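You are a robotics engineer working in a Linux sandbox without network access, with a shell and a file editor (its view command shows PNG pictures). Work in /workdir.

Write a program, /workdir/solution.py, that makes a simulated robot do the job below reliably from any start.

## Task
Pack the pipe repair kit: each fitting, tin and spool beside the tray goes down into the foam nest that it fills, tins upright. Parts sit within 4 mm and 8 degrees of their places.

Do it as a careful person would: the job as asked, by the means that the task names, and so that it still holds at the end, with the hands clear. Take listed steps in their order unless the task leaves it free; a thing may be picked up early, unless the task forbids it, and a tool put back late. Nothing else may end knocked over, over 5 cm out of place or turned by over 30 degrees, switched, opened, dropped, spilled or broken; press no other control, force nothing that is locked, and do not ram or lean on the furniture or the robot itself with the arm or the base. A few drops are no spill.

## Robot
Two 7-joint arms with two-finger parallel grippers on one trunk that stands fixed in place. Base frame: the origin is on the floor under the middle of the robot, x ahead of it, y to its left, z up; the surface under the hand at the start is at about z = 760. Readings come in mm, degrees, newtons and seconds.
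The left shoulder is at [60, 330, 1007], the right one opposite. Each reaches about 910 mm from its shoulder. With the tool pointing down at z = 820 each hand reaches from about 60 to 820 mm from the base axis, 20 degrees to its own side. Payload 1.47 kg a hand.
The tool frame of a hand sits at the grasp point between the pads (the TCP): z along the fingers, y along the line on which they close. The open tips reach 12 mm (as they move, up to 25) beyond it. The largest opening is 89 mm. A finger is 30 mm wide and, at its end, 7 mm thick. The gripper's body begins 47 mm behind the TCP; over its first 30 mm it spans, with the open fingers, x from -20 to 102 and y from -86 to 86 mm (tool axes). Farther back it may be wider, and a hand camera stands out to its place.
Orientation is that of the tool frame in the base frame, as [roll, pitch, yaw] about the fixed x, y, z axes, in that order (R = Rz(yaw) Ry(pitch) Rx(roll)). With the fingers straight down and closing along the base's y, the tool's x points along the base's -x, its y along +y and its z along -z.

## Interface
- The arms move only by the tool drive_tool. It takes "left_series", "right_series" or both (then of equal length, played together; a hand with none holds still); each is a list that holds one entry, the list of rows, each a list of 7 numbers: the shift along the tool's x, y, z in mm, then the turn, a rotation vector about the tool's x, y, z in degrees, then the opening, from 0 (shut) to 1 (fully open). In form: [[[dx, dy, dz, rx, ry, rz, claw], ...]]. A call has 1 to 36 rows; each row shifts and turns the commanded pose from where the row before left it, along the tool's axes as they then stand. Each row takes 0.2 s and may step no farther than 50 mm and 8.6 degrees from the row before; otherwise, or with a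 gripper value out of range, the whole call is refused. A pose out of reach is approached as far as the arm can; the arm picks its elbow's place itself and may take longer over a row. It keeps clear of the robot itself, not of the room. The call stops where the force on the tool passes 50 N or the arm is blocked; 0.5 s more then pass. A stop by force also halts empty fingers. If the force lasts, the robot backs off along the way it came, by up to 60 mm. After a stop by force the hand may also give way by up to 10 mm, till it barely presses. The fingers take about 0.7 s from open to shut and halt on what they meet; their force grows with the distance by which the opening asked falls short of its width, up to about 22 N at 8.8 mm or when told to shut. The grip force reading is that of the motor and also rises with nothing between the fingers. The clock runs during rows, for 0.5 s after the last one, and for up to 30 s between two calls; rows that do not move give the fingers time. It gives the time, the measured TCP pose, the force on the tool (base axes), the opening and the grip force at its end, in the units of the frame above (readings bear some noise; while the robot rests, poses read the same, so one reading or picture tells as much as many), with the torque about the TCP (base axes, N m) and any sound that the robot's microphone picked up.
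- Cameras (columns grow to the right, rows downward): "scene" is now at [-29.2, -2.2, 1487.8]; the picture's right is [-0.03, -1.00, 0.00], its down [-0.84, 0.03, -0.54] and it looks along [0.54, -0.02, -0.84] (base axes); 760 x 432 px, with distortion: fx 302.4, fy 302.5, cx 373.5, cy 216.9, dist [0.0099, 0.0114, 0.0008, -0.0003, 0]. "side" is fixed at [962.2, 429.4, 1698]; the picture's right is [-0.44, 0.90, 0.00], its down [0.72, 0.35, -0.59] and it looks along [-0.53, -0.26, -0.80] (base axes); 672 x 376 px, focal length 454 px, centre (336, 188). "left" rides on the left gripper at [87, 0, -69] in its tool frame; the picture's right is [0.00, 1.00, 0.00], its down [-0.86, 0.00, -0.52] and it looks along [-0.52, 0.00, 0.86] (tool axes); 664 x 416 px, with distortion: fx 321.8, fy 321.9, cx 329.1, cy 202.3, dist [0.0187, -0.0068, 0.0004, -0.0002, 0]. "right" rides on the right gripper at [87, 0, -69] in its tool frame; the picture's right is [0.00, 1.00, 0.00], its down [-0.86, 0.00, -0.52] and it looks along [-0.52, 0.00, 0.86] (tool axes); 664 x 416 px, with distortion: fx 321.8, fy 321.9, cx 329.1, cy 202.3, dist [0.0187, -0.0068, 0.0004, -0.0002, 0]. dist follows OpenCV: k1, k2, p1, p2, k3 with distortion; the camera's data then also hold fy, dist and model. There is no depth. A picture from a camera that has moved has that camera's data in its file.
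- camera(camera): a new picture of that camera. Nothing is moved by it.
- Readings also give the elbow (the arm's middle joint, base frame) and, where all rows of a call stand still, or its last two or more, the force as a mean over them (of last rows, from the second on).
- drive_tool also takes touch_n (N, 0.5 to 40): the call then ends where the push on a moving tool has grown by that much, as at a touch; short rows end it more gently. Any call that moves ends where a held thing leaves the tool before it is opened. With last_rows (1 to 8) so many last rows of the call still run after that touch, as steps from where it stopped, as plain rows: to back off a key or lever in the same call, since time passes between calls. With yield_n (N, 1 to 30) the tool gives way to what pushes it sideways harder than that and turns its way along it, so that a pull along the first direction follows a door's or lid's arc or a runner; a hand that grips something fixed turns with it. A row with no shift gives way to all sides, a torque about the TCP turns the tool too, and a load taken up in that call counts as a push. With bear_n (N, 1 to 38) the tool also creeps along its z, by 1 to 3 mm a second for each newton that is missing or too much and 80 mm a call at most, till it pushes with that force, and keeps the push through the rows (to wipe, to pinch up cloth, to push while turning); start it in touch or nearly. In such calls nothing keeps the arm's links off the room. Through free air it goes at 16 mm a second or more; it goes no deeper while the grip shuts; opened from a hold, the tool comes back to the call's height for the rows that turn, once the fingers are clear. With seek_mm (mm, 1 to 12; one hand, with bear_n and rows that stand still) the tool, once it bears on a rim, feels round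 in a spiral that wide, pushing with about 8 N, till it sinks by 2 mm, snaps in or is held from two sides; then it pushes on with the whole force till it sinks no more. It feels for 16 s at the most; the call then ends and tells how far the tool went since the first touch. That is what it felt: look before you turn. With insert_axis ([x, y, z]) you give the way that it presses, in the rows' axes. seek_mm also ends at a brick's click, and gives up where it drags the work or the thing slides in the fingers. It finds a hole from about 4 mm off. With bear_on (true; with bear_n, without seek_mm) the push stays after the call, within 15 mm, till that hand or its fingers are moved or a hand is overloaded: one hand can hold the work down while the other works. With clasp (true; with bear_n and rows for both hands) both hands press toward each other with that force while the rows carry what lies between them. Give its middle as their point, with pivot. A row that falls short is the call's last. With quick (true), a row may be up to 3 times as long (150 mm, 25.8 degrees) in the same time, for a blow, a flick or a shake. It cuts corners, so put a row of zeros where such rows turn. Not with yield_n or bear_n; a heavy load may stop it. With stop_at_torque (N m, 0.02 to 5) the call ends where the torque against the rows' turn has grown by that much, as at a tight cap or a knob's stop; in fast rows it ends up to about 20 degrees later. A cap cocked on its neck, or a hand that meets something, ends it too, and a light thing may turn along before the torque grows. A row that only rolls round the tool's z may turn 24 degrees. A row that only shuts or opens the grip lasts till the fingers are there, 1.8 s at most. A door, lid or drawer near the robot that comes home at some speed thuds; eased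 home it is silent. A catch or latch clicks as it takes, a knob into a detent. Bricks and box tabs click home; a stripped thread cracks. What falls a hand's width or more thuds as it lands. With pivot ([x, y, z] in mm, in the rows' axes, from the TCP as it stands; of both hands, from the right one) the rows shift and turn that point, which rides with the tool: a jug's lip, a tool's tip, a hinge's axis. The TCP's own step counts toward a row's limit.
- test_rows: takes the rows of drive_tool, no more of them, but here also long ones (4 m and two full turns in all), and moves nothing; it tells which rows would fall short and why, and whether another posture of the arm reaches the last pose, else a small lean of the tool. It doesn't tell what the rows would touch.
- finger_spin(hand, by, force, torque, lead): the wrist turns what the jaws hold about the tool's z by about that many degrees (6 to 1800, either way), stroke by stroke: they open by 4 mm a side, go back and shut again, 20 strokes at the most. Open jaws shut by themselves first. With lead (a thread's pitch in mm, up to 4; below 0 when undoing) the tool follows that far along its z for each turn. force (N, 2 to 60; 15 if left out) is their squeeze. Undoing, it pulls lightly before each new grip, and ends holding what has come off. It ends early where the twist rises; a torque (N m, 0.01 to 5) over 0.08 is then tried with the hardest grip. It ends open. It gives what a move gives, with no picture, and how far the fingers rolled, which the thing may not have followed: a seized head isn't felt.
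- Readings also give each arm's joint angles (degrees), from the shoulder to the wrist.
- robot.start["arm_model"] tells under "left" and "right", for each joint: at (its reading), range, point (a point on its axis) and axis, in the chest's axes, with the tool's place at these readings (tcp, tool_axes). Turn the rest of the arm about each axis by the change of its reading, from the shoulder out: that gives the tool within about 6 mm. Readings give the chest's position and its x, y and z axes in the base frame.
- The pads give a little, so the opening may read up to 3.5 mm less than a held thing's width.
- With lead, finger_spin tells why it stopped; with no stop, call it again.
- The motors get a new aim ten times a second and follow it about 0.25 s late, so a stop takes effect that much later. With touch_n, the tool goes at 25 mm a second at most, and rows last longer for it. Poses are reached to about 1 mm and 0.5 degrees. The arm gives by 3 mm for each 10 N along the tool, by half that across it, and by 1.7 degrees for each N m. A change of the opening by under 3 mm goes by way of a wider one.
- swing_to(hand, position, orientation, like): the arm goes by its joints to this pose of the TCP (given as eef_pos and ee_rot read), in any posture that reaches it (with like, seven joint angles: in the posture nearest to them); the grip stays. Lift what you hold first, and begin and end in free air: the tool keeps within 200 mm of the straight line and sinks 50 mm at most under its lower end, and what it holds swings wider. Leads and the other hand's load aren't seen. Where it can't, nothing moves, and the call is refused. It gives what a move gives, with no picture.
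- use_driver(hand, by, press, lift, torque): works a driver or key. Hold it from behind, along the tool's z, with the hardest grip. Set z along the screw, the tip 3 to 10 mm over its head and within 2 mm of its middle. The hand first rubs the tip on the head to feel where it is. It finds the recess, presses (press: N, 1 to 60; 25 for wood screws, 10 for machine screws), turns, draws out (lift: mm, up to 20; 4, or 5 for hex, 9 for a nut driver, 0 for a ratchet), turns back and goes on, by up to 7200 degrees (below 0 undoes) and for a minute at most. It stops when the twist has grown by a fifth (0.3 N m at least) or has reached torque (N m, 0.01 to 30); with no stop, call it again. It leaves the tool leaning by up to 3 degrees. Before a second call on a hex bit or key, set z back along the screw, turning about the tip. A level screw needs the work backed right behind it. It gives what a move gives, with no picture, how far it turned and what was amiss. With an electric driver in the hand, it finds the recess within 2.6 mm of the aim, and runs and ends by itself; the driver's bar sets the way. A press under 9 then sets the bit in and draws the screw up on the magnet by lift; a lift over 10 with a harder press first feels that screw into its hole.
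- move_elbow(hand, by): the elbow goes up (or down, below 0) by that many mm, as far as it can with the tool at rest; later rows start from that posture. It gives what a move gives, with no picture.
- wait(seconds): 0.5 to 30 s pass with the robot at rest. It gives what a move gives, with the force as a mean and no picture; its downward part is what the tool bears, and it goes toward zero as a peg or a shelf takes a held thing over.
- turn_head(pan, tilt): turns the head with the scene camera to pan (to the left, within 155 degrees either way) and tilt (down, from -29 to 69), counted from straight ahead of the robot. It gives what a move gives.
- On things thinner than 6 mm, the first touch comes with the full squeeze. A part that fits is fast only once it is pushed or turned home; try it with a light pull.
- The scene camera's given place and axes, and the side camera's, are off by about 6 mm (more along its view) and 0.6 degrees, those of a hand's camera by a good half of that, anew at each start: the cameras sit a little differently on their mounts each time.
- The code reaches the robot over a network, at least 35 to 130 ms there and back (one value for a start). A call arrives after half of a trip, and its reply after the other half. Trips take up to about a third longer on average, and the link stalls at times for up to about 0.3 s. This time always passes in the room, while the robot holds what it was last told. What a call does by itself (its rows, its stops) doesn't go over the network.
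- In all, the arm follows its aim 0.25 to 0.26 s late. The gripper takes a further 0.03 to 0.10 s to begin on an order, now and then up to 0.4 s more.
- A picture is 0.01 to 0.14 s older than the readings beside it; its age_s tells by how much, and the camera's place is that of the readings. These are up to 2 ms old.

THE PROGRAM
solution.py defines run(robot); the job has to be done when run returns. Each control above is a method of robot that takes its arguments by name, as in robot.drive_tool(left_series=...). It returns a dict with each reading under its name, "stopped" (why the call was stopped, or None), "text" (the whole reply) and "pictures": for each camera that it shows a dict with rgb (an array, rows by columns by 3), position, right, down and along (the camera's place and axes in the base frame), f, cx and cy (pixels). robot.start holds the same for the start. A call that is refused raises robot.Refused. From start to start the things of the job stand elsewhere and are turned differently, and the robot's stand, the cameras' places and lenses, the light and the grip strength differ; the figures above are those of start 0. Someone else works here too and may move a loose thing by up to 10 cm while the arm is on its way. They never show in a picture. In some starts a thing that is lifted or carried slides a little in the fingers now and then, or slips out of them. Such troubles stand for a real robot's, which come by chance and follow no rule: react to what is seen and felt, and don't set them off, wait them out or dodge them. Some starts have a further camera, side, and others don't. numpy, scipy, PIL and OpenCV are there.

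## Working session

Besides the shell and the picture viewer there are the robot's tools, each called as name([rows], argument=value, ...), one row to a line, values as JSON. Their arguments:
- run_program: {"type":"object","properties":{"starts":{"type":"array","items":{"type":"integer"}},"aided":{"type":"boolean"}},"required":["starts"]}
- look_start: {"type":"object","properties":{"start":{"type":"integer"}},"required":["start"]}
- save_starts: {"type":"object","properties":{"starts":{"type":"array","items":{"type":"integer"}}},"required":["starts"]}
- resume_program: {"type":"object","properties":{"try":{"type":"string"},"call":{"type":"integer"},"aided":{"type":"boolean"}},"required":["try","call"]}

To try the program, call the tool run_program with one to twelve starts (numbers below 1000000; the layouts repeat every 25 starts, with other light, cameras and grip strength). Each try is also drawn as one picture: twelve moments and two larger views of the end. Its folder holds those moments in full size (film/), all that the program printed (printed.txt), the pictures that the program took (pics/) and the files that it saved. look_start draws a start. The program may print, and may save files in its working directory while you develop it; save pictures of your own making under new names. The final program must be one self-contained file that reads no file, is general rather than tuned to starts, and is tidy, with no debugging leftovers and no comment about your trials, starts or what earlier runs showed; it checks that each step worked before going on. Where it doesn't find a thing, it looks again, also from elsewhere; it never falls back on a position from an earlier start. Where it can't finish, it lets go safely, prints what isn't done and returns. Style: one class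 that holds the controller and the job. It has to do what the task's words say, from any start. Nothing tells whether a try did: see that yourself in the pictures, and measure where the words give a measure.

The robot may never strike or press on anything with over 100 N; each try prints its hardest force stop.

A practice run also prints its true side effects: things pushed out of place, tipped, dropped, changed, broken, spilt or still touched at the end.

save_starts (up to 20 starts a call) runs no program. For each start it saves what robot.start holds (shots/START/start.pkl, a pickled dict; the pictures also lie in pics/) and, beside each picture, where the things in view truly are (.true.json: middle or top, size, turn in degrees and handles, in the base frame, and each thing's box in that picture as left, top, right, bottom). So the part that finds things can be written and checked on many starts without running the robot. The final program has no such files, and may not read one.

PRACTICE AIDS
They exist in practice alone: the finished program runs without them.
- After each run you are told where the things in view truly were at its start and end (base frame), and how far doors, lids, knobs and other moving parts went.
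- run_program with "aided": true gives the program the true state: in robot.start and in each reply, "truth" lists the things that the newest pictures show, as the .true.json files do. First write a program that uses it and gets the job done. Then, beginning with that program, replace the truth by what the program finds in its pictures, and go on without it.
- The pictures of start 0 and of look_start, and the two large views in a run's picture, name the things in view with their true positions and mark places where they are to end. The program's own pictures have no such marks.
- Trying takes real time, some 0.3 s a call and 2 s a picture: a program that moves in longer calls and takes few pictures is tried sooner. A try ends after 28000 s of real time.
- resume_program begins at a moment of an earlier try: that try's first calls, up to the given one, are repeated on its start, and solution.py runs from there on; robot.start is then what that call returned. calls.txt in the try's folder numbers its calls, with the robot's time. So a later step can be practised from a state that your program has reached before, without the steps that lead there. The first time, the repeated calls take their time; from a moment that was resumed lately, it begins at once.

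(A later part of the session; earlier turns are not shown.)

```bash
cd /workdir; ls; ls src runs; wc -l src/*.py; cat src/a_geom.py
```

```text
col0.py
col1.py
core0.py
lib0.py
mont.py
motion.py
mount0.pkl
ov.py
ov2.py
pics
runs
shots
solution.py
src
start0
t1.py
t2.py
t3.py
trayfit0.py
v
runs:
003_start0
004_start0
005_start0

src:
a_geom.py
b_vision.py
  282 src/a_geom.py
  325 src/b_vision.py
  607 total
"""Packs the pipe repair kit: every part beside the tray goes into the foam nest that it fills.

Parts, tray and fingers are modelled as convex solids and found by fitting their outlines to the
hand cameras' pictures. Lengths are in mm, angles in degrees, poses are 4 x 4 matrices.
"""
from itertools import product
from types import SimpleNamespace as Record

import cv2
import numpy as np
from scipy.spatial import ConvexHull
from scipy.spatial.transform import Rotation

# ------------------------------------------------------------------ poses

UP = np.array([0.0, 0.0, 1.0])
inv = np.linalg.inv
norm = np.linalg.norm


def pose(at=(0, 0, 0), yaw=0.0, pitch=0.0, roll=0.0):
    T = np.eye(4)
    T[:3, :3] = Rotation.from_euler("ZYX", [yaw, pitch, roll], degrees=True).as_matrix()
    T[:3, 3] = at
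    return T


def twist(step):
    """The pose of a shift followed by a rotation vector."""
    T = np.eye(4)
    T[:3, :3] = Rotation.from_rotvec(step[3:], degrees=True).as_matrix()
    T[:3, 3] = step[:3]
    return T


def untwist(T):
    return np.concatenate([T[:3, 3], Rotation.from_matrix(T[:3, :3]).as_rotvec(degrees=True)])


def apply(T, points):
    return np.asarray(points, float) @ T[:3, :3].T + T[:3, 3]


def raised(T, by):
    return pose((0, 0, by)) @ T


def heading(vector):
    return float(np.degrees(np.arctan2(vector[1], vector[0])))


def tilt(T):
    return float(np.degrees(np.arccos(np.clip(T[2, 2], -1, 1))))


def wrap(angle):
    return (angle + 180) % 360 - 180


def unit(vectors):
    return vectors / norm(vectors, axis=-1, keepdims=True)


def ramp(x, low, high):
    return np.clip((x - low) / (high - low), 0, 1)


# ------------------------------------------------------------------ solids


def rod(axis, low, high, radius, at=(0, 0, 0), sides=32, taper=None):
    """The corners of a cylinder, cone or prism along the x, y or z axis (0, 1 or 2)."""
    a = np.radians((np.arange(sides) + 0.5) * 360 / sides)
    rings = [np.column_stack([r * np.cos(a), r * np.sin(a), np.full(sides, h)])
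             for h, r in ((low, radius), (high, taper or radius))]
    return np.roll(np.concatenate(rings), axis + 1, axis=1) + at


def disc(axis, level, side, radius, at=(0, 0, 0)):
    """A round patch on a face that looks toward side (+1 or -1) of the axis."""
    return rod(axis, level - side, level + 0.02 * side, radius, at)


def box(xs, ys, zs):
    return np.array(list(product(xs, ys, zs)), float)


def ball(radius, at):
    return np.concatenate([rod(2, -radius * np.sin(a), radius * np.sin(a), radius * np.cos(a), at, 20)
                           for a in np.radians([9, 27, 45, 68])])


def make_shape(solids):
    """Joins (material, corners) solids and strews marks along their exposed edges."""
    planes, marks = [], []
    for index, (_, corners) in enumerate(solids):
        hull = ConvexHull(corners)
        planes.append(np.unique(hull.equations.round(5), axis=0))
        for face, k in product(range(len(hull.simplices)), range(3)):
            other = hull.neighbors[face, k]
            n1, n2 = hull.equations[face, :3], hull.equations[other, :3]
            if other < face or n1 @ n2 > 0.9999:
                continue
            a, b = corners[np.delete(hull.simplices[face], k)]
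            count = max(1, round(norm(b - a) / 2.5))
            marks += [[*(a + (b - a) * (i + 0.5) / count), *unit(b - a), *n1, *n2, index] for i in range(count)]
    marks = np.array(marks)
    first = np.cumsum([0] + [len(p) for p in planes[:-1]])
    planes = np.concatenate(planes)
    outside = np.maximum.reduceat(marks[:, :3] @ planes[:, :3].T + planes[:, 3], first, axis=1)
    outside[np.arange(len(marks)), marks[:, 12].astype(int)] = 1
    marks = marks[(outside > -0.01).all(axis=1)]
    corners = np.concatenate([c for _, c in solids])
    return Record(solids=solids, planes=planes, first=first, marks=marks, corners=corners,
                  cloud=np.concatenate([corners[::2], marks[::3, :3]]),
                  centre=(corners.min(axis=0) + corners.max(axis=0)) / 2)


def first_hit(shape, eye, points, grow=0.0):
    """How far along each ray (1 at its point) the shape begins; infinite where it is missed."""
    start = shape.planes[:, :3] @ eye + shape.planes[:, 3] - grow
    slope = (points - eye) @ shape.planes[:, :3].T
    t = -start / np.where(slope == 0, 1e-12, slope)
    enter = np.maximum.reduceat(np.where(slope < 0, t, 0), shape.first, axis=1)
    leave = np.minimum.reduceat(np.where(slope >= 0, t, np.inf), shape.first, axis=1)
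    return np.where(enter < leave, enter, np.inf).min(axis=1)


def outline(shape, T, eye):
    """The edges seen from eye: points, outward normals, and which lie against the background."""
    eye = apply(inv(T), eye)
    m = shape.marks
    front1, front2 = (((eye - m[:, :3]) * m[:, k:k + 3]).sum(axis=1) > 0 for k in (6, 9))
    sharp = (m[:, 6:9] * m[:, 9:12]).sum(axis=1) < 0.8
    keep = (front1 != front2) | (front1 & front2 & sharp)
    m, rim = m[keep], (front1 != front2)[keep]
    keep = first_hit(shape, eye, m[:, :3], -0.15) > 0.997
    m, rim = m[keep], rim[keep]
    normals = unit(np.cross(m[:, 3:6], eye - m[:, :3]))
    normals *= np.where((normals * (m[:, 6:9] + m[:, 9:12])).sum(axis=1) < 0, -1, 1)[:, None]
    outer = rim & np.isinf(first_hit(shape, eye, m[:, :3] + 0.8 * normals))
    return apply(T, m[:, :3]), normals @ T[:3, :3].T, outer


# ------------------------------------------------------------------ the kit

TABLE = 760.0
NEST_FLOOR, FOAM_TOP = 8.0, 23.0          # above the table
TRAY_HALF, TRAY_RIM = (132.0, 204.0), 4.0
PIPE, BORE, ARM = 16.7, 13.3, 38.0        # the slip fittings' radii and the length of their arms
AXLE = (0, 0, PIPE)


def make_kind(name, solids, nest, grips, turns, flip=None):
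    """A part's frame has its origin under the part and z up, as it sits in its nest.

    nest: the outline of the nest, counter-clockwise.
    grips: (x, y, closing direction, width, height of the fingertips), all from above.
    turns: how often the part repeats in a turn about z (0: round).
    flip: the heading of a level axis about which half a turn leaves the part the same.
    """
    shape = make_shape(solids)
    middle = pose((0, 0, shape.centre[2]))
    flipped = None if flip is None else middle @ pose(yaw=flip, roll=180) @ pose(yaw=-flip) @ inv(middle)
    return Record(name=name, shape=shape, nest=np.array(nest, float), grips=grips, turns=turns, flipped=flipped,
                  height=shape.corners[:, 2].max(), radius=norm(shape.corners - shape.centre, axis=1).max())


def circle(radius, sides=48):
    return rod(2, 0, 1, radius, sides=sides)[:sides, :2]


def tin(label, radius, shoulder, lid, top):
    return [(label, rod(2, 0, shoulder, radius)), ("pale", disc(2, shoulder, 1, radius - 1.5)),
            ("pale", disc(2, 0, -1, radius - 1.5)), ("pale", rod(2, shoulder - 1, top, lid))]


def sockets(*ends):
    return [("any", disc(axis, ARM * side, side, BORE, AXLE)) for axis, side in ends]


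def make_kinds():
    r, a = PIPE + 1, ARM + 1
    bend = [(a, -r), (a, r), (r, r), (r, a), (-r, a)]
    valve_side = [(44.2, -18), (44.2, 18), (18.3, 18), (18.3, 21.8), (-18.3, 21.8), (-18.3, 18)]
    kinds = [
        make_kind("cap", [("pale", np.concatenate([rod(2, 0, 23.5, 13.5), rod(2, 23.5, 26.5, 13.5, taper=12.0)[32:]]))],
                  circle(15.0), [(0, 0, 0, 27, 11)], 0),
        make_kind("spool", [("blue", rod(2, 0, 23, 29)), ("pale", disc(2, 23, 1, 27)), ("pale", disc(2, 0, -1, 27)),
                            ("any", disc(2, 23.02, 1, 14.5)), ("any", disc(2, -0.02, -1, 14.5))],
                  circle(30.15), [(0, 0, 0, 58, 9)], 0, flip=0),
        make_kind("plug", [("brass", rod(2, 0, 13, 17.3, sides=6)), ("brass", rod(2, 12, 31, 13.3, taper=12.5))],
                  circle(18.7, 6), [(0, 0, 0, 26, 15)], 6),
        make_kind("elbow", [("pale", rod(0, 0, ARM, PIPE, AXLE)), ("pale", rod(1, 0, ARM, PIPE, AXLE)),
                            ("pale", ball(PIPE, AXLE))] + sockets((0, 1), (1, 1)),
                  bend + [(-r, -r)], [(10.65, 7, 0, 54.7, 11), (7, 10.65, 90, 54.7, 11)], 1, flip=45),
        make_kind("tee", [("pale", rod(0, -ARM, ARM, PIPE, AXLE)), ("pale", rod(1, 0, ARM, PIPE, AXLE))]
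                  + sockets((0, 1), (0, -1), (1, 1)),
                  bend + [(-r, r), (-a, r), (-a, -r)], [(0, 10.65, 90, 54.7, 11), (0, 2, 0, 76, 11)], 1, flip=90),
        make_kind("cross", [("pale", rod(0, -ARM, ARM, PIPE, AXLE)), ("pale", rod(1, -ARM, ARM, PIPE, AXLE))]
                  + sockets((0, 1), (0, -1), (1, 1), (1, -1)),
                  bend + [(-r, r)] + [(-x, -y) for x, y in bend + [(-r, r)]],
                  [(0, 0, 0, 76, 11), (0, 0, 90, 76, 11)], 4, flip=0),
        make_kind("valve", [("pale", rod(0, -43, 43, 17, (0, 0, 21))), ("pale", rod(0, -17, 17, 21, (0, 0, 21))),
                            ("pale", rod(2, 30, 47, 9.5)), ("red", rod(2, 46, 55, 11)),
                            ("red", box((-31.5, 31.5), (-4.2, 4.2), (52, 60)))],
                  valve_side + [(-x, -y) for x, y in valve_side], [(0, 0, 90, 42, 14)], 2),
        make_kind("coupling", [("pale", rod(2, 0, 54, PIPE)), ("any", disc(2, 54, 1, BORE)),
                               ("any", disc(2, 0, -1, BORE))], circle(17.8), [(0, 0, 0, 33.4, 26)], 0, flip=0),
        make_kind("primer tin", tin("purple", 21, 53.5, 12.8, 65), circle(22.1), [(0, 0, 0, 42, 26)], 0),
        make_kind("cement tin", tin("orange", 25.4, 61, 15.4, 73), circle(26.5), [(0, 0, 0, 50.8, 32)], 0),
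    ]
    return {kind.name: kind for kind in kinds}


KINDS = make_kinds()
NESTS = [(KINDS[name], pose((x, y, NEST_FLOOR), yaw)) for name, x, y, yaw in (
    ("cap", -50, -149, 0), ("cap", -101, -145, 0), ("cap", -78, -183, 0),
    ("spool", 90, -157, 0), ("spool", 12, -157, 0), ("plug", -46, -102, 30), ("plug", -99, -99, 30),
    ("elbow", -95.6, 58.1, -90), ("elbow", -95.6, -44.1, 0), ("tee", 22.4, 50, 90), ("tee", -1.6, -50, -90),
    ("cross", 8.4, 150, 0), ("valve", -82.8, 141.2, 90),
    ("coupling", 92, 35, 0), ("coupling", 92, -21, 0), ("coupling", 92, -77, 0),
    ("primer tin", 92, 94, 0), ("cement tin", 92, 161, 0))]


def level(corners, height):
    return np.column_stack([corners, np.full(len(corners), height)])


def rectangle(half_x, half_y):
    return np.array([(half_x, -half_y), (half_x, half_y), (-half_x, half_y), (-half_x, -half_y)])


def border(corners):
    """Points along a level, counter-clockwise polygon, with its direction at each."""
    points, tangents = [], []
    for a, b in zip(corners, np.roll(corners, -1, axis=0)):
        count = max(1, int(norm(b - a) / 4))
        points += [a + (b - a) * (i + 1) / (count + 1) for i in range(count)]
        tangents += [unit(b - a)] * count
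    return np.array(points), np.array(tangents)


NEST_EDGES = [apply(T, level(kind.nest, 0)) for kind, T in NESTS]
NEST_MARKS = [border(edge) for edge in NEST_EDGES]
FOAM_EDGE = level(rectangle(TRAY_HALF[0] - TRAY_RIM, TRAY_HALF[1] - TRAY_RIM), FOAM_TOP)
RIM_MARKS = border(FOAM_EDGE[::-1])
TRAY_BOX = np.concatenate([level(rectangle(*TRAY_HALF), z) for z in (0, FOAM_TOP)])
NEST_DEPTH = FOAM_TOP - NEST_FLOOR

# ------------------------------------------------------------------ the gripper

FULL_OPENING = 89.0


def tip_length(opening):
    """How far the fingertips reach beyond the TCP."""
    return float(np.interp(opening, [0, 15, 27, 40, 53, 65, 77, 89], [24.5, 25.2, 25.1, 24.2, 22.6, 20.1, 16.6, 12.4]))


def finger_boxes(opening):
    """(x, y, z) ranges, in the tool frame, of the pad, its back and the knuckle of the +y finger."""
    y, tip = opening / 2, tip_length(opening)
    return [((-15, 15), (y, y + 7), (tip - 38, tip)), ((-12, 12), (y, y + 14), (tip - 45, tip - 17)),
            ((-18, 18), (y + 2, y + 22), (tip - 60, tip - 40)), ((-18, 18), (y + 2, y + 44), (-77, tip - 55))]


def finger_shape(opening):
    return make_shape([("dark", box(*b) * (1, side, 1)) for b in finger_boxes(opening) for side in (1, -1)])


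def hand_gap(tool, opening, points):
    """The least distance from the points to the hand and to the space that it sweeps coming down."""
    p = apply(inv(tool), points)
    p[:, 1] = abs(p[:, 1])
    boxes = finger_boxes(opening) + [((-22, 104), (0, 30), (-77, -47)), ((-45, 104), (0, 60), (-200, -77))]
    low = np.array([(x[0], y[0], -400) for x, y, _ in boxes])
    high = np.array([(x[1], y[1], z[1]) for x, y, z in boxes])
    beyond = np.maximum(low - p[:, None], p[:, None] - high)
    return float((norm(np.maximum(beyond, 0), axis=2) + np.minimum(beyond.max(axis=2), 0)).min())
```

```bash
cd /workdir; cat src/b_vision.py
```

```text
# ------------------------------------------------------------------ pictures

UNKNOWN, WOOD, DARK, FLOOR, RIM = range(5)      # what a pixel shows if no part is in the way


def make_view(picture, mount=np.eye(4)):
    """A picture with its camera's pose (corrected by mount) and the channels that the fits use."""
    given = np.eye(4)
    given[:3] = np.column_stack([picture[key] for key in ("right", "down", "along", "position")])
    given[:3, :3] = Rotation.from_matrix(given[:3, :3]).as_matrix()
    smooth = cv2.GaussianBlur(np.asarray(picture["rgb"], np.float32), (0, 0), 0.8)
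    r, g, b = cv2.split(smooth)
    log_r, log_g, log_b = cv2.split(np.log(smooth + 4))
    focal = np.array([picture["f"], picture.get("fy", picture["f"])])
    return Record(given=given, T=given @ mount, focal=focal, centre=np.array([picture["cx"], picture["cy"]]),
                  dist=np.array(picture.get("dist", np.zeros(5)), float), size=r.shape, fingers=None,
                  tint=cv2.merge([log_r - log_g, log_b - (log_r + log_g) / 2, (log_r + log_g + log_b) / 3]),
                  signal=cv2.merge([(r + g + b) / 3, 2.5 * (b - (r + g) / 2), 1.5 * (r - g)]), warmth=r - b)


def project(view, points):
    q = (np.asarray(points, float) - view.T[:3, 3]) @ view.T[:3, :3]
    depth = np.maximum(q[..., 2], 1.0)
    x, y = q[..., 0] / depth, q[..., 1] / depth
    k1, k2, p1, p2, k3 = view.dist
    r2 = x * x + y * y
    k, lens = 1 + k1 * r2 + k2 * r2 ** 2 + k3 * r2 ** 3, r2 < 3
    u = np.where(lens, x * k + 2 * p1 * x * y + p2 * (r2 + 2 * x * x), x)
    v = np.where(lens, y * k + p1 * (r2 + 2 * y * y) + 2 * p2 * x * y, y)
    return np.stack([u, v], axis=-1) * view.focal + view.centre


def unproject(view, pixel, height):
    """The point at that height which the pixel shows."""
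    xy = (np.asarray(pixel, float) - view.centre) / view.focal
    ray = view.T[:3, :3] @ np.append(xy / (1 + view.dist[0] * (xy @ xy)), 1)
    return view.T[:3, 3] + ray * (height - view.T[2, 3]) / min(ray[2], -1e-3)


def pixel_size(view, point):
    return float(max((point - view.T[:3, 3]) @ view.T[:3, 2], 20.0) / view.focal[0])


def in_picture(view, pixels, margin=3):
    return ((pixels >= margin) & (pixels <= np.array(view.size[::-1]) - 1 - margin)).all(axis=-1)


def sample(image, pixels):
    """The image at a (rows, columns, 2) array of pixel positions."""
    return cv2.remap(image, np.clip(pixels, -1e4, 1e4).astype(np.float32), None, cv2.INTER_LINEAR,
                     borderMode=cv2.BORDER_REPLICATE)


def paint(image, pixels, value, convex=True):
    corners = np.round(np.clip(pixels, -2e4, 2e4) * 16).astype(np.int32)
    cv2.fillPoly(image, [cv2.convexHull(corners) if convex else corners], value, shift=4)
    return image


def grown(mask, pixels):
    size = 2 * max(1, round(pixels)) + 1
    return cv2.dilate(mask.astype(np.uint8), cv2.getStructuringElement(cv2.MORPH_ELLIPSE, (size, size))) > 0


def silhouette(view, things):
    """The pixels that the (shape, pose) pairs cover."""
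    mask = np.zeros(view.size, np.uint8)
    for shape, T in things:
        if (apply(T, shape.centre) - view.T[:3, 3]) @ view.T[:3, 2] > 40:
            for _, corners in shape.solids:
                paint(mask, project(view, apply(T, corners)), 1)
    return mask > 0


def plan_view(view, image, grid):
    """The image at the points of a level grid, and which of them it shows."""
    pixels = project(view, grid)
    seen = in_picture(view, pixels)
    if view.fingers is not None:
        seen &= sample(view.finger_mask.astype(np.float32), pixels) == 0
    return sample(image, pixels), seen


def read_colours(view, wood, tray, table):
    """Adds to the view how well each pixel matches each material and how unlike its background it is."""
    red, blue, light = cv2.split(view.tint - np.float32(wood))
    match = {"blue": ramp(blue, 0.45, 0.6) * ramp(-red, 0.1, 0.2),
             "purple": ramp(blue, 0.2, 0.35) * ramp(red, 0.05, 0.15),
             "orange": ramp(red, 0.25, 0.4) * ramp(-blue, 0.1, 0.3),
             "red": ramp(red, 0.45, 0.65),
             "brass": ramp(-blue, 0.17, 0.3) * ramp(red, 0.45, 0.35)}
    coloured = np.max(list(match.values()), axis=0)
    pale = ramp(blue, 0.07, 0.15)
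    dark = ramp(light, -0.6, -1.0) * (1 - coloured)
    view.woody = 1 - np.maximum(coloured, pale)

    ground = np.full(view.size, UNKNOWN, np.uint8)
    paint(ground, project(view, table[(table - view.T[:3, 3]) @ view.T[:3, 2] > 30]), WOOD)
    paint(ground, project(view, apply(tray, TRAY_BOX + 1.5 * np.sign(TRAY_BOX) * (1, 1, 0))), RIM)
    paint(ground, project(view, apply(tray, FOAM_EDGE)), DARK)
    floors, mouths = np.zeros((2, *view.size), np.uint8)
    for edge in NEST_EDGES:
        paint(floors, project(view, apply(tray, edge)), 1, convex=False)
        paint(mouths, project(view, apply(tray, edge + NEST_DEPTH * UP)), 1, convex=False)
    ground[grown(floors & mouths, 2)] = FLOOR
    ground[view.finger_mask] = DARK
    view.ground = ground

    usual = np.choose(ground, [0.5, view.woody, dark, np.maximum(match["brass"], dark),
                               np.maximum(ramp(red, 0.15, 0.3), dark)]).astype(np.float32)
    view.unusual = 1 - usual
    match["pale"] = pale * (1 - coloured) * np.where(ground > WOOD, 1 - dark, 1)
    for label in ("purple", "orange"):
        match[label] = np.maximum(match[label], 0.7 * (1 - coloured) * ramp(light, -1.3, -1.0))
    match["brass"] = np.maximum(match["brass"], 0.7 * match["pale"] * ramp(light, -0.2, 0.0))
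    view.evidence = {name: ((m - usual - 0.5 * (1 - m) * (1 - usual)) * (ground != UNKNOWN)).astype(np.float32)
                     for name, m in match.items()}


# ------------------------------------------------------------------ fitting outlines


def profiles(view, points, normals, reach):
    """Pixel positions across each edge, half a pixel apart, and the mm per step."""
    pixels = project(view, points)
    across = project(view, points + 0.1 * normals) - pixels
    steps = np.arange(-2 * reach - 4, 2 * reach + 5)
    return pixels[:, None] + 0.5 * steps[:, None] * unit(across)[:, None], steps, 0.05 / norm(across, axis=1)


def strongest(slope, merit, steps, reach):
    """For each profile, the step of the best peak of slope near the middle, and its merit."""
    peak = (slope >= np.roll(slope, 1, axis=1)) & (slope > np.roll(slope, -1, axis=1)) & (abs(steps) <= 2 * reach)
    best = (merit * peak * np.exp(-0.5 * (steps / (1.2 * reach)) ** 2)).argmax(axis=1).clip(1, len(steps) - 2)
    rows = np.arange(len(best))
    a, b, c = (slope[rows, best + k] for k in (-1, 0, 1))
    fine = np.clip(0.5 * (a - c) / np.minimum(a - 2 * b + c, -1e-6), -0.5, 0.5)
    return steps[best] + fine, (merit * peak)[rows, best]


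def edge_record(points, normals, shift, step, merit, outer):
    """Edges with how far along its normal each was seen (in mm and in pixels) and how clearly."""
    return Record(points=points, normals=normals, offset=shift * step, pixels=shift / 2, scale=2 * step,
                  merit=merit, outer=outer)


def part_edges(view, shape, T, reach):
    eye = view.T[:3, 3]
    points, normals, outer = outline(shape, T, eye)
    keep = in_picture(view, project(view, points))
    if view.fingers is not None:
        back = inv(view.tool)
        keep &= first_hit(view.fingers, apply(back, eye), apply(back, points), 0.3) > 0.99
    shown = keep.sum() / max(len(keep), 1)
    if keep.sum() < 8:
        return None
    points, normals, outer = points[keep], normals[keep], outer[keep]
    pixels, steps, step = profiles(view, points, normals, reach)
    signal, unusual = sample(view.signal, pixels), sample(view.unusual, pixels)
    slope = norm(np.roll(signal, 1, axis=1) - np.roll(signal, -1, axis=1), axis=2)
    strength = slope ** 2 / (slope ** 2 + (2.5 + 0.025 * signal[..., 0]) ** 2)
    contrast = np.roll(unusual, 4, axis=1) - np.roll(unusual, -4, axis=1)
    merit = strength * np.where(outer[:, None], np.clip(0.45 + contrast, 0.1, 1), 0.5)
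    shift, merit = strongest(slope, merit, steps, reach)
    edges = edge_record(points, normals, shift, step, merit, outer)
    edges.shown = shown
    return edges


def tray_edges(view, tray, hidden, reach):
    """The borders of the nests' yellow floors, as far as the foam lets them be seen, and of the red rim."""
    eye = apply(inv(tray), view.T[:3, 3])
    found = [RIM_MARKS]
    for edge, (points, tangents) in zip(NEST_EDGES, NEST_MARKS):
        polygon = edge[:, :2].astype(np.float32)
        for z, other in ((NEST_FLOOR, FOAM_TOP), (FOAM_TOP, NEST_FLOOR)):
            here = level(points[:, :2], z)
            there = eye + (here - eye) * (other - eye[2]) / (z - eye[2])
            open_ = np.array([cv2.pointPolygonTest(polygon, (x, y), True) > 2.5 for x, y, _ in there])
            found.append((here[open_], tangents[open_]))
    points, tangents = (np.concatenate(column) for column in zip(*found))
    normals = unit(np.cross(eye - points, tangents)) * -1
    points, normals = apply(tray, points), normals @ tray[:3, :3].T
    pixels = project(view, points)
    keep = in_picture(view, pixels, reach + 3) & (sample(hidden.astype(np.float32), pixels[None])[0] == 0)
    if keep.sum() < 8:
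        return None
    points, normals = points[keep], normals[keep]
    pixels, steps, step = profiles(view, points, normals, reach)
    warmth = sample(view.warmth, pixels)
    slope = np.roll(warmth, 1, axis=1) - np.roll(warmth, -1, axis=1)
    foam_beyond = ramp(np.roll(warmth, -7, axis=1) / np.maximum(np.roll(warmth, 4, axis=1), 1), 0.6, 0.4)
    shift, merit = strongest(slope, ramp(slope, 2, 8) * foam_beyond, steps, reach)
    return edge_record(points, normals, shift, step, merit, np.ones(len(points), bool))


def levers(edges, frame):
    """How far each edge moves along its normal for a unit of each component of a twist in frame."""
    normals = edges.normals @ frame[:3, :3]
    return np.hstack([normals, np.radians(np.cross(apply(inv(frame), edges.points), normals))])


def solve(lever, edges, reach, drift, spread):
    """The robust least-squares step; drift (the way gone so far) is held back within spread."""
    offset, scale, merit = (np.concatenate([getattr(e, key) for e in edges]) for key in ("offset", "scale", "merit"))
    step, prior = np.zeros(len(drift)), 1 / np.square(spread)
    for width in np.geomspace(reach, max(0.6, reach / 4), 4):
        weight = merit / (1 + ((offset - lever @ step) / scale / width) ** 2) ** 2 / (1.5 * scale) ** 2
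        step = np.linalg.solve(lever.T @ (lever * weight[:, None]) + np.diag(prior),
                               lever.T @ (weight * offset) - prior * drift)
    return step


def support(edges):
    """The share of the outline that lies on clear edges of the picture."""
    good = [(e.merit * ramp(abs(e.pixels), 2.0 + 0.3 / e.scale, 0.8 + 0.3 / e.scale))[e.outer] for e in edges]
    return float(np.concatenate(good).mean()) if sum(map(len, good)) else 0.0


def align(measure, T, frame, spread, reaches):
    """Moves T by twists in frame till the edges that measure(T, reach) finds lie on the model's."""
    moved = np.eye(4)
    for reach in reaches:
        edges = [e for e in measure(frame @ moved @ inv(frame) @ T, reach) if e is not None]
        if not edges:
            return T, 0.0
        lever = np.concatenate([levers(e, frame @ pose(moved[:3, 3])) for e in edges])
        step = solve(lever, edges, reach, untwist(moved), np.asarray(spread, float))
        moved = pose(moved[:3, 3]) @ twist(step) @ pose(-moved[:3, 3]) @ moved
    T = frame @ moved @ inv(frame) @ T
    return T, support([e for e in measure(T, 3) if e is not None])


RESTING = (20, 20, 0.05, 0.05, 0.05, 30)        # spread of a thing that lies on a level surface


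def fit_part(views, kind, T, spread=RESTING, frame=None, reaches=(6, 4, 3, 2)):
    if frame is None:
        frame = pose(apply(T, kind.shape.centre))
    return align(lambda T, reach: [part_edges(v, kind.shape, T, reach) for v in views], T, frame, spread, reaches)


def stencil(view, kind, T, origin, size, shrink):
    """For each material, the pixels of a reduced window in which the part shows it."""
    solids = [(material, apply(T, corners)) for material, corners in kind.shape.solids]
    solids.sort(key=lambda solid: -norm(solid[1].mean(axis=0) - view.T[:3, 3]))
    names = sorted({material for material, _ in solids})
    canvas = np.zeros(size, np.uint8)
    for material, corners in solids:
        paint(canvas, (project(view, corners) - origin + 0.5) / shrink - 0.5, names.index(material) + 1)
    return {name: canvas == k + 1 for k, name in enumerate(names) if name != "any"}


def colour_fit(view, kind, T):
    """The mean evidence (-1 to 1) that the pixels which the part would cover show its materials."""
    values = [view.evidence[name][mask & ~view.finger_mask & (view.ground != UNKNOWN)]
              for name, mask in stencil(view, kind, T, np.zeros(2), view.size, 1).items()]
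    values = np.concatenate(values)
    return float(values.mean()) if len(values) else 0.0


def guess_poses(view, taken, seed, guesses):
    """Slides each (kind, pose at the origin) over the picture round seed; gives the best places first."""
    centre = unproject(view, seed, TABLE + 20)
    mm = pixel_size(view, centre)
    shrink = max(1, round(1.4 / mm))
    half, slide = int(62 / mm / shrink), int(24 / mm / shrink)
    origin = np.round(seed).astype(int) - (half + slide) * shrink
    span = 2 * (half + slide) * shrink
    shift = np.float32([[1, 0, -origin[0]], [0, 1, -origin[1]]])
    windows = {}
    for name, evidence in view.evidence.items():
        window = cv2.warpAffine(np.where(taken, np.minimum(evidence, -0.2), evidence), shift, (span, span))
        windows[name] = cv2.resize(window, (span // shrink,) * 2, interpolation=cv2.INTER_AREA)
    ranked = []
    for kind, rest in guesses:
        middle = apply(rest, kind.shape.centre)
        T = pose(unproject(view, seed, middle[2]) - middle) @ rest
        masks = stencil(view, kind, T, origin + slide * shrink, (2 * half, 2 * half), shrink)
        score = sum(cv2.matchTemplate(windows[name], mask.astype(np.float32), cv2.TM_CCORR)
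                    for name, mask in masks.items())
        _, best, _, where = cv2.minMaxLoc(score)
        place = unproject(view, seed + (np.array(where) - slide) * shrink, middle[2])
        ranked.append((best, kind, pose(place - middle) @ rest))
    return sorted(ranked, key=lambda guess: -guess[0])


def upright_guesses(kind, height=TABLE):
    yaws = np.arange(0, 360 / kind.turns, 15) if kind.turns else [0]
    return [(kind, pose((0, 0, height), yaw)) for yaw in yaws]


def identify(view, taken, seed, guesses):
    """The part that best explains the pixels round seed: kind, pose and the quality of the fit."""
    ranked, tried, best = guess_poses(view, taken, seed, guesses), [], None
    for score, kind, T in ranked:
        if score <= 0.6 * ranked[0][0] or len(tried) == 6:
            break
        if tried.count(kind.name) < 2:
            tried.append(kind.name)
            T, edges = fit_part([view], kind, T)
            quality = judge(view, kind, T, edges)
            rank = quality + 0.5 * score / ranked[0][0]
            if best is None or rank > best[0]:
                best = rank, Record(kind=kind, T=T, quality=quality)


def judge(view, kind, T, edges):
    return 0.6 * edges + 0.4 * colour_fit(view, kind, T)


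def blobs(view, mask):
    """The middles and areas (mm^2) of the mask's patches that are large enough for a part, largest first."""
    solid = cv2.morphologyEx(mask.astype(np.uint8), cv2.MORPH_OPEN, np.ones((3, 3), np.uint8))
    count, labels, stats, middles = cv2.connectedComponentsWithStats(cv2.morphologyEx(
        solid, cv2.MORPH_CLOSE, np.ones((5, 5), np.uint8)))
    found = []
    for k in range(1, count):
        area = stats[k, cv2.CC_STAT_AREA] * pixel_size(view, unproject(view, middles[k], TABLE + 20)) ** 2
        if area > 200:
            found.append(Record(area=area, middle=middles[k], mask=labels == k))
    return sorted(found, key=lambda blob: -blob.area)
```

```bash
cd /workdir; cat t1.py; echo ------; cat t3.py; echo ------; cat motion.py; echo -----; cat lib0.py; echo ----; cat mont.py
```

```text
import sys,time,pickle
exec(open('src/a_geom.py').read()+open('src/b_vision.py').read())
from lib0 import truth,st
np.set_printoptions(suppress=True,precision=2,linewidth=160)
NM={'cement tin':'cement tin','primer tin':'primer tin','slip coupling':'coupling','thread tape spool':'spool','slip cross':'cross','slip tee':'tee','red-handled valve':'valve','slip elbow':'elbow','brass hex plug':'plug','pipe end cap':'cap'}
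def mkview(p,l,h,mount):
    v=make_view(p,mount)
    v.tool=pose(l[h+'_eef_pos'],*l[h+'_ee_rot'][::-1]);v.fingers=finger_shape(l[h+'_width'])
    m=np.zeros(v.size,np.uint8)
    for _,c in v.fingers.solids: paint(m,project(v,apply(v.tool,c)),1)
    v.finger_mask=grown(m,2)
    return v
def draw(v,rgb,things,edges=None):
    im=np.ascontiguousarray(rgb[:,:,::-1])
    for k,T in things:
        pts,n,o=outline(k.shape,T,v.T[:3,3])
        for a,b in zip(project(v,pts),o): cv2.circle(im,tuple(np.round(a).astype(int)),0,(0,255,0) if b else (255,0,255),-1)
    return im
if __name__=='__main__':
    L=pickle.load(open('runs/004_start0/log.pkl','rb'))
    M={h:twist(m) for h,m in zip(('left','right'),pickle.load(open('mount0.pkl','rb')))}
    tray=pose((467.8,71.4,760))
    table=level(np.array([(x,y) for x in np.arange(215,781,15) for y in np.arange(-700,561,15)]),760)
    T=truth(0);ims=[]
    G=[g for k in KINDS.values() for g in upright_guesses(k)]
    for c,tag,p,l,t in L:
        if tag in ('touch',''): continue
        v=mkview(p,l,c,M[c])
        if tag=='tray':
            t0=time.time()
            Tt,s=align(lambda T,r:[tray_edges(v,T,v.finger_mask,r)],tray,tray,RESTING,(5,3,2))
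            e=tray_edges(v,Tt,v.finger_mask,4);rim=(abs(apply(inv(Tt),e.points))[:,:2]>[127.9,199.9]).any(1)&(e.merit>.5)
            print('tray',untwist(Tt),round(s,2),rim.sum(),np.percentile(e.offset[rim],[10,50,90]) if rim.any() else '',time.time()-t0);continue
        grid=np.stack(np.meshgrid(np.arange(240,720,5.),np.arange(-520,520,5.),indexing='ij')+(np.full((96,208),760.),),-1)
        F,seen=plan_view(v,v.tint,grid);seen&=(abs(apply(inv(tray),grid))[...,:2]>[150,220]).any(-1)
        wood=np.median(F[seen],0);wood[2]=np.percentile(F[seen][:,2],70)
        t0=time.time()
        read_colours(v,wood,tray,table)
        taken=np.zeros(v.size,bool);found=[];out=[]
        for b in blobs(v,(v.unusual>.5)&(v.ground==WOOD)):
            r=identify(v,taken,b.middle,G)
            if r is None: continue
            cc=apply(r.T,r.kind.shape.centre);t=min(T,key=lambda t:norm(np.array(t['centre'][:2])-cc[:2]))
            d=cc[:2]-t['centre'][:2];dy=wrap((heading(r.T[:,0])-t['yaw'])*r.kind.turns)/max(1,r.kind.turns)
            out.append('%s%s %.2f (%.1f %.1f %.1f)'%(r.kind.name,'' if NM[t['name']]==r.kind.name else '!!',r.quality,*d,dy))
            found.append((r.kind,r.T))
        print(tag[:8],wood,'%.1fs'%(time.time()-t0),'; '.join(out))
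        if tag=='survey': ims+=[draw(v,p['rgb'],found)]
    from mont import mont
    mont(ims,'v/a.png',3,.8)
------
from t1 import *
L=pickle.load(open('runs/004_start0/log.pkl','rb'))
def calibrate(views,tray,spread):
    mount=np.eye(4);moved=np.zeros(6)
    for reach in (10,7,5,3,2,2):
        for v in views: v.T=v.given@mount
        E=[tray_edges(v,tray,v.finger_mask,reach) for v in views]
        for e in E:
            rim=(abs(apply(inv(tray),e.points))[:,:2]>[127.9,199.9]).any(1);e.rim=rim;e.m0=e.merit.copy();e.merit[rim]=0
        lever=np.concatenate([np.hstack([levers(e,tray),-levers(e,v.T)]) for e,v in zip(E,views)])
        step=solve(lever,E,reach,np.concatenate([moved,untwist(mount)]),np.array([*spread,4,4,4,.4,.4,.4]))
        tray=tray@twist(step[:6]);moved+=step[:6];mount=mount@twist(step[6:])
    return tray,mount,E
allE=[];M={}
for h in ('left','right'):
    views=[mkview(p,l,c,np.eye(4)) for c,tag,p,l,t in L if tag=='tray' and c==h]
    tray,mount,E=calibrate(views,pose((467.8,71.4,760)),(20,20,2,.05,.05,5))
    print(h,untwist(tray),untwist(mount),support(E));M[h]=untwist(mount)
    for v,e in zip(views,E):
        l=levers(e,tray);s=solve(l,[e],2,np.zeros(6),np.array([1,1,.5,.1,.1,.3]));print('   ',s)
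        allE.append(np.column_stack([apply(inv(tray),e.points),e.normals@tray[:3,:3],e.offset-l@s,e.m0/e.scale**2,e.rim,e.m0]))
pickle.dump((M['left'],M['right']),open('mount0.pkl','wb'))
A=np.concatenate(allE);A=A[(A[:,9]>.5)&(abs(A[:,6])<2)]
def ls(J,a):
    w=np.sqrt(a[:,7])
    for i in range(5):
        x=np.linalg.lstsq(J*w[:,None],a[:,6]*w,rcond=None)[0];w=np.sqrt(a[:,7]/(1+((a[:,6]-J@x)/.3)**2))
    return x
N=A[A[:,8]==0];C=np.array([T[:2,3] for k,T in NESTS]);idx=np.array([np.argmin([norm(m[0][:,:2]-p[:2],axis=1).min() for m in NEST_MARKS]) for p in N])
for i,(k,T) in enumerate(NESTS):
    a=N[idx==i];print(k.name,T[:2,3],len(a),ls(np.column_stack([a[:,3],a[:,4],norm(a[:,3:5],axis=1)]),a))
for z in (8,23):
    a=N[abs(N[:,2]-z)<1];print(z,ls(np.column_stack([a[:,5],norm(a[:,3:5],axis=1),np.ones(len(a))]),a),np.median(a[:,6]))
R=A[A[:,8]==1]
for ax in (0,1):
    for sg in (1,-1):
        a=R[R[:,ax]*sg>(127.9,199.9)[ax]];print('rim',ax,sg,len(a),ls(np.column_stack([a[:,3+ax],a[:,5]]),a),np.percentile(a[:,6],[10,50,90]))
------
import numpy as np, pickle, time, os
from scipy.spatial.transform import Rotation as Rot
SH={'left':np.array([60.,330]),'right':np.array([60.,-330])}
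def wrap(a): return (a+180)%360-180
def frame(phi,lean=0):
    return Rot.from_euler('ZYX',[phi,-lean,180],degrees=True).as_matrix()
def azim(h,p):
    d=np.asarray(p[:2])-SH[h]; return np.degrees(np.arctan2(d[1],d[0]))
class X:
    def __init__(s,r):
        s.r=r; s.last=r.start; s.log=[]; s.claw={'left':1,'right':1}; s.truth=r.start.get('truth')
    def pose(s,h):
        return np.array(s.last[h+'_eef_pos']),Rot.from_euler('xyz',s.last[h+'_ee_rot'],degrees=True).as_matrix()
    def rows(s,h,p,phi,lean,claw,settle=2):
        p0,R0=s.pose(h)
        e=Rot.from_matrix(R0).as_euler('ZYX',degrees=True)
        l0=-e[1]
        r0=wrap(e[0]-azim(h,p0)); r1=wrap(phi-azim(h,p))
        q7=s.last[h+'_joint angles'][6]*(1 if h=='left' else -1)
        r0=q7+wrap(r0-q7)
        n=1
        while True:
            rows=[];pk,Rk=p0,R0
            for k in range(1,n+1):
                t=k/n; t=0.5*t+0.5*t*t*(3-2*t)
                q=p0+(p-p0)*t; Q=frame(azim(h,q)+r0+(r1-r0)*t,l0+(lean-l0)*t)
                rows.append([*(Rk.T@(q-pk)),*Rot.from_matrix(Rk.T@Q).as_rotvec(degrees=True),claw]); pk,Rk=q,Q
            a=np.array(rows)
            if np.linalg.norm(a[:,:3],axis=1).max()<48 and np.linalg.norm(a[:,3:6],axis=1).max()<8.4: break
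            n+=1
        return a.tolist()+[[0,0,0,0,0,0,claw]]*settle
    def go(s,h,p,phi,lean=0,claw=None,settle=2,**kw):
        if claw is None: claw=s.claw[h]
        s.claw[h]=claw
        p=np.array(p,float)
        rows=s.rows(h,p,phi,lean,claw,settle)
        t=time.time()
        for i in range(0,len(rows),36):
            s.last=s.r.drive_tool(**{h+'_series':[rows[i:i+36]]},**kw)
        q,Q=s.pose(h)
        print(h,p.round(1),round(phi),'err',(q-p).round(1),np.degrees(Rot.from_matrix(frame(phi,lean).T@Q).as_rotvec()).round(1),'n',len(rows),'t',s.last['clock'],'real %.1f'%(time.time()-t),s.last['stopped'],np.round(s.last[h+'_joint angles']).astype(int),s.last[h+'_ft_force'],s.last[h+'_width'])
    def pic(s,c,tag=''):
        r=s.r.camera(camera=c)
        s.log.append((c,tag,r['pictures'][c],dict(s.last,pictures=None),r.get('truth')))
        return r['pictures'][c]
    def save(s): pickle.dump(s.log,open('log.pkl','wb'))
-----
import pickle,cv2,numpy as np,json,glob
def proj(p,P):
    P=np.asarray(P,float)-np.asarray(p['position'])
    x=P@np.asarray(p['right']);y=P@np.asarray(p['down']);z=P@np.asarray(p['along'])
    x=x/z;y=y/z
    d=p.get('dist')
    if d is not None:
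        r2=x*x+y*y;k=1+d[0]*r2+d[1]*r2*r2+d[4]*r2**3
        x,y=x*k+2*d[2]*x*y+d[3]*(r2+2*x*x),y*k+d[2]*(r2+2*y*y)+2*d[3]*x*y
    return np.stack([p['f']*x+p['cx'],p.get('fy',p['f'])*y+p['cy']],-1)
def ortho(p,z,x0,x1,y0,y1,s=1.):
    xs=np.arange(x1,x0,-s);ys=np.arange(y1,y0,-s)
    X,Y=np.meshgrid(xs,ys,indexing='ij')
    uv=proj(p,np.stack([X,Y,np.full_like(X,z)],-1)).astype(np.float32)
    return cv2.remap(p['rgb'],uv[...,0],uv[...,1],cv2.INTER_CUBIC)
def st(s): return pickle.load(open(f'shots/{s}/start.pkl','rb'))
def truth(s):
    th={}
    for f in sorted(glob.glob(f'shots/{s}/pics/*.true.json')):
        for t in json.load(open(f))['things']:
            th[(t['name'],tuple(t['centre']))]=t
    return list(th.values())
----
import cv2,sys,numpy as np
def mont(fs,out,cols=2,scale=1.0):
    ims=[]
    for f in fs:
        im=cv2.imread(f) if isinstance(f,str) else f.copy()
        if scale!=1: im=cv2.resize(im,None,fx=scale,fy=scale,interpolation=cv2.INTER_AREA if scale<1 else cv2.INTER_CUBIC)
        if isinstance(f,str): cv2.putText(im,f.split('/')[-1],(5,15),0,.5,(255,0,255),1)
        ims.append(im)
    H=max(i.shape[0] for i in ims);W=max(i.shape[1] for i in ims)
    ims=[np.pad(i,((0,H-i.shape[0]),(0,W-i.shape[1]),(0,0))) for i in ims]
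    while len(ims)%cols: ims.append(np.zeros_like(ims[0]))
    cv2.imwrite(out,np.vstack([np.hstack(ims[i:i+cols]) for i in range(0,len(ims),cols)]))
if __name__=='__main__':
    mont(sys.argv[3:],'/workdir/v/a.png',int(sys.argv[1]),float(sys.argv[2]))
```

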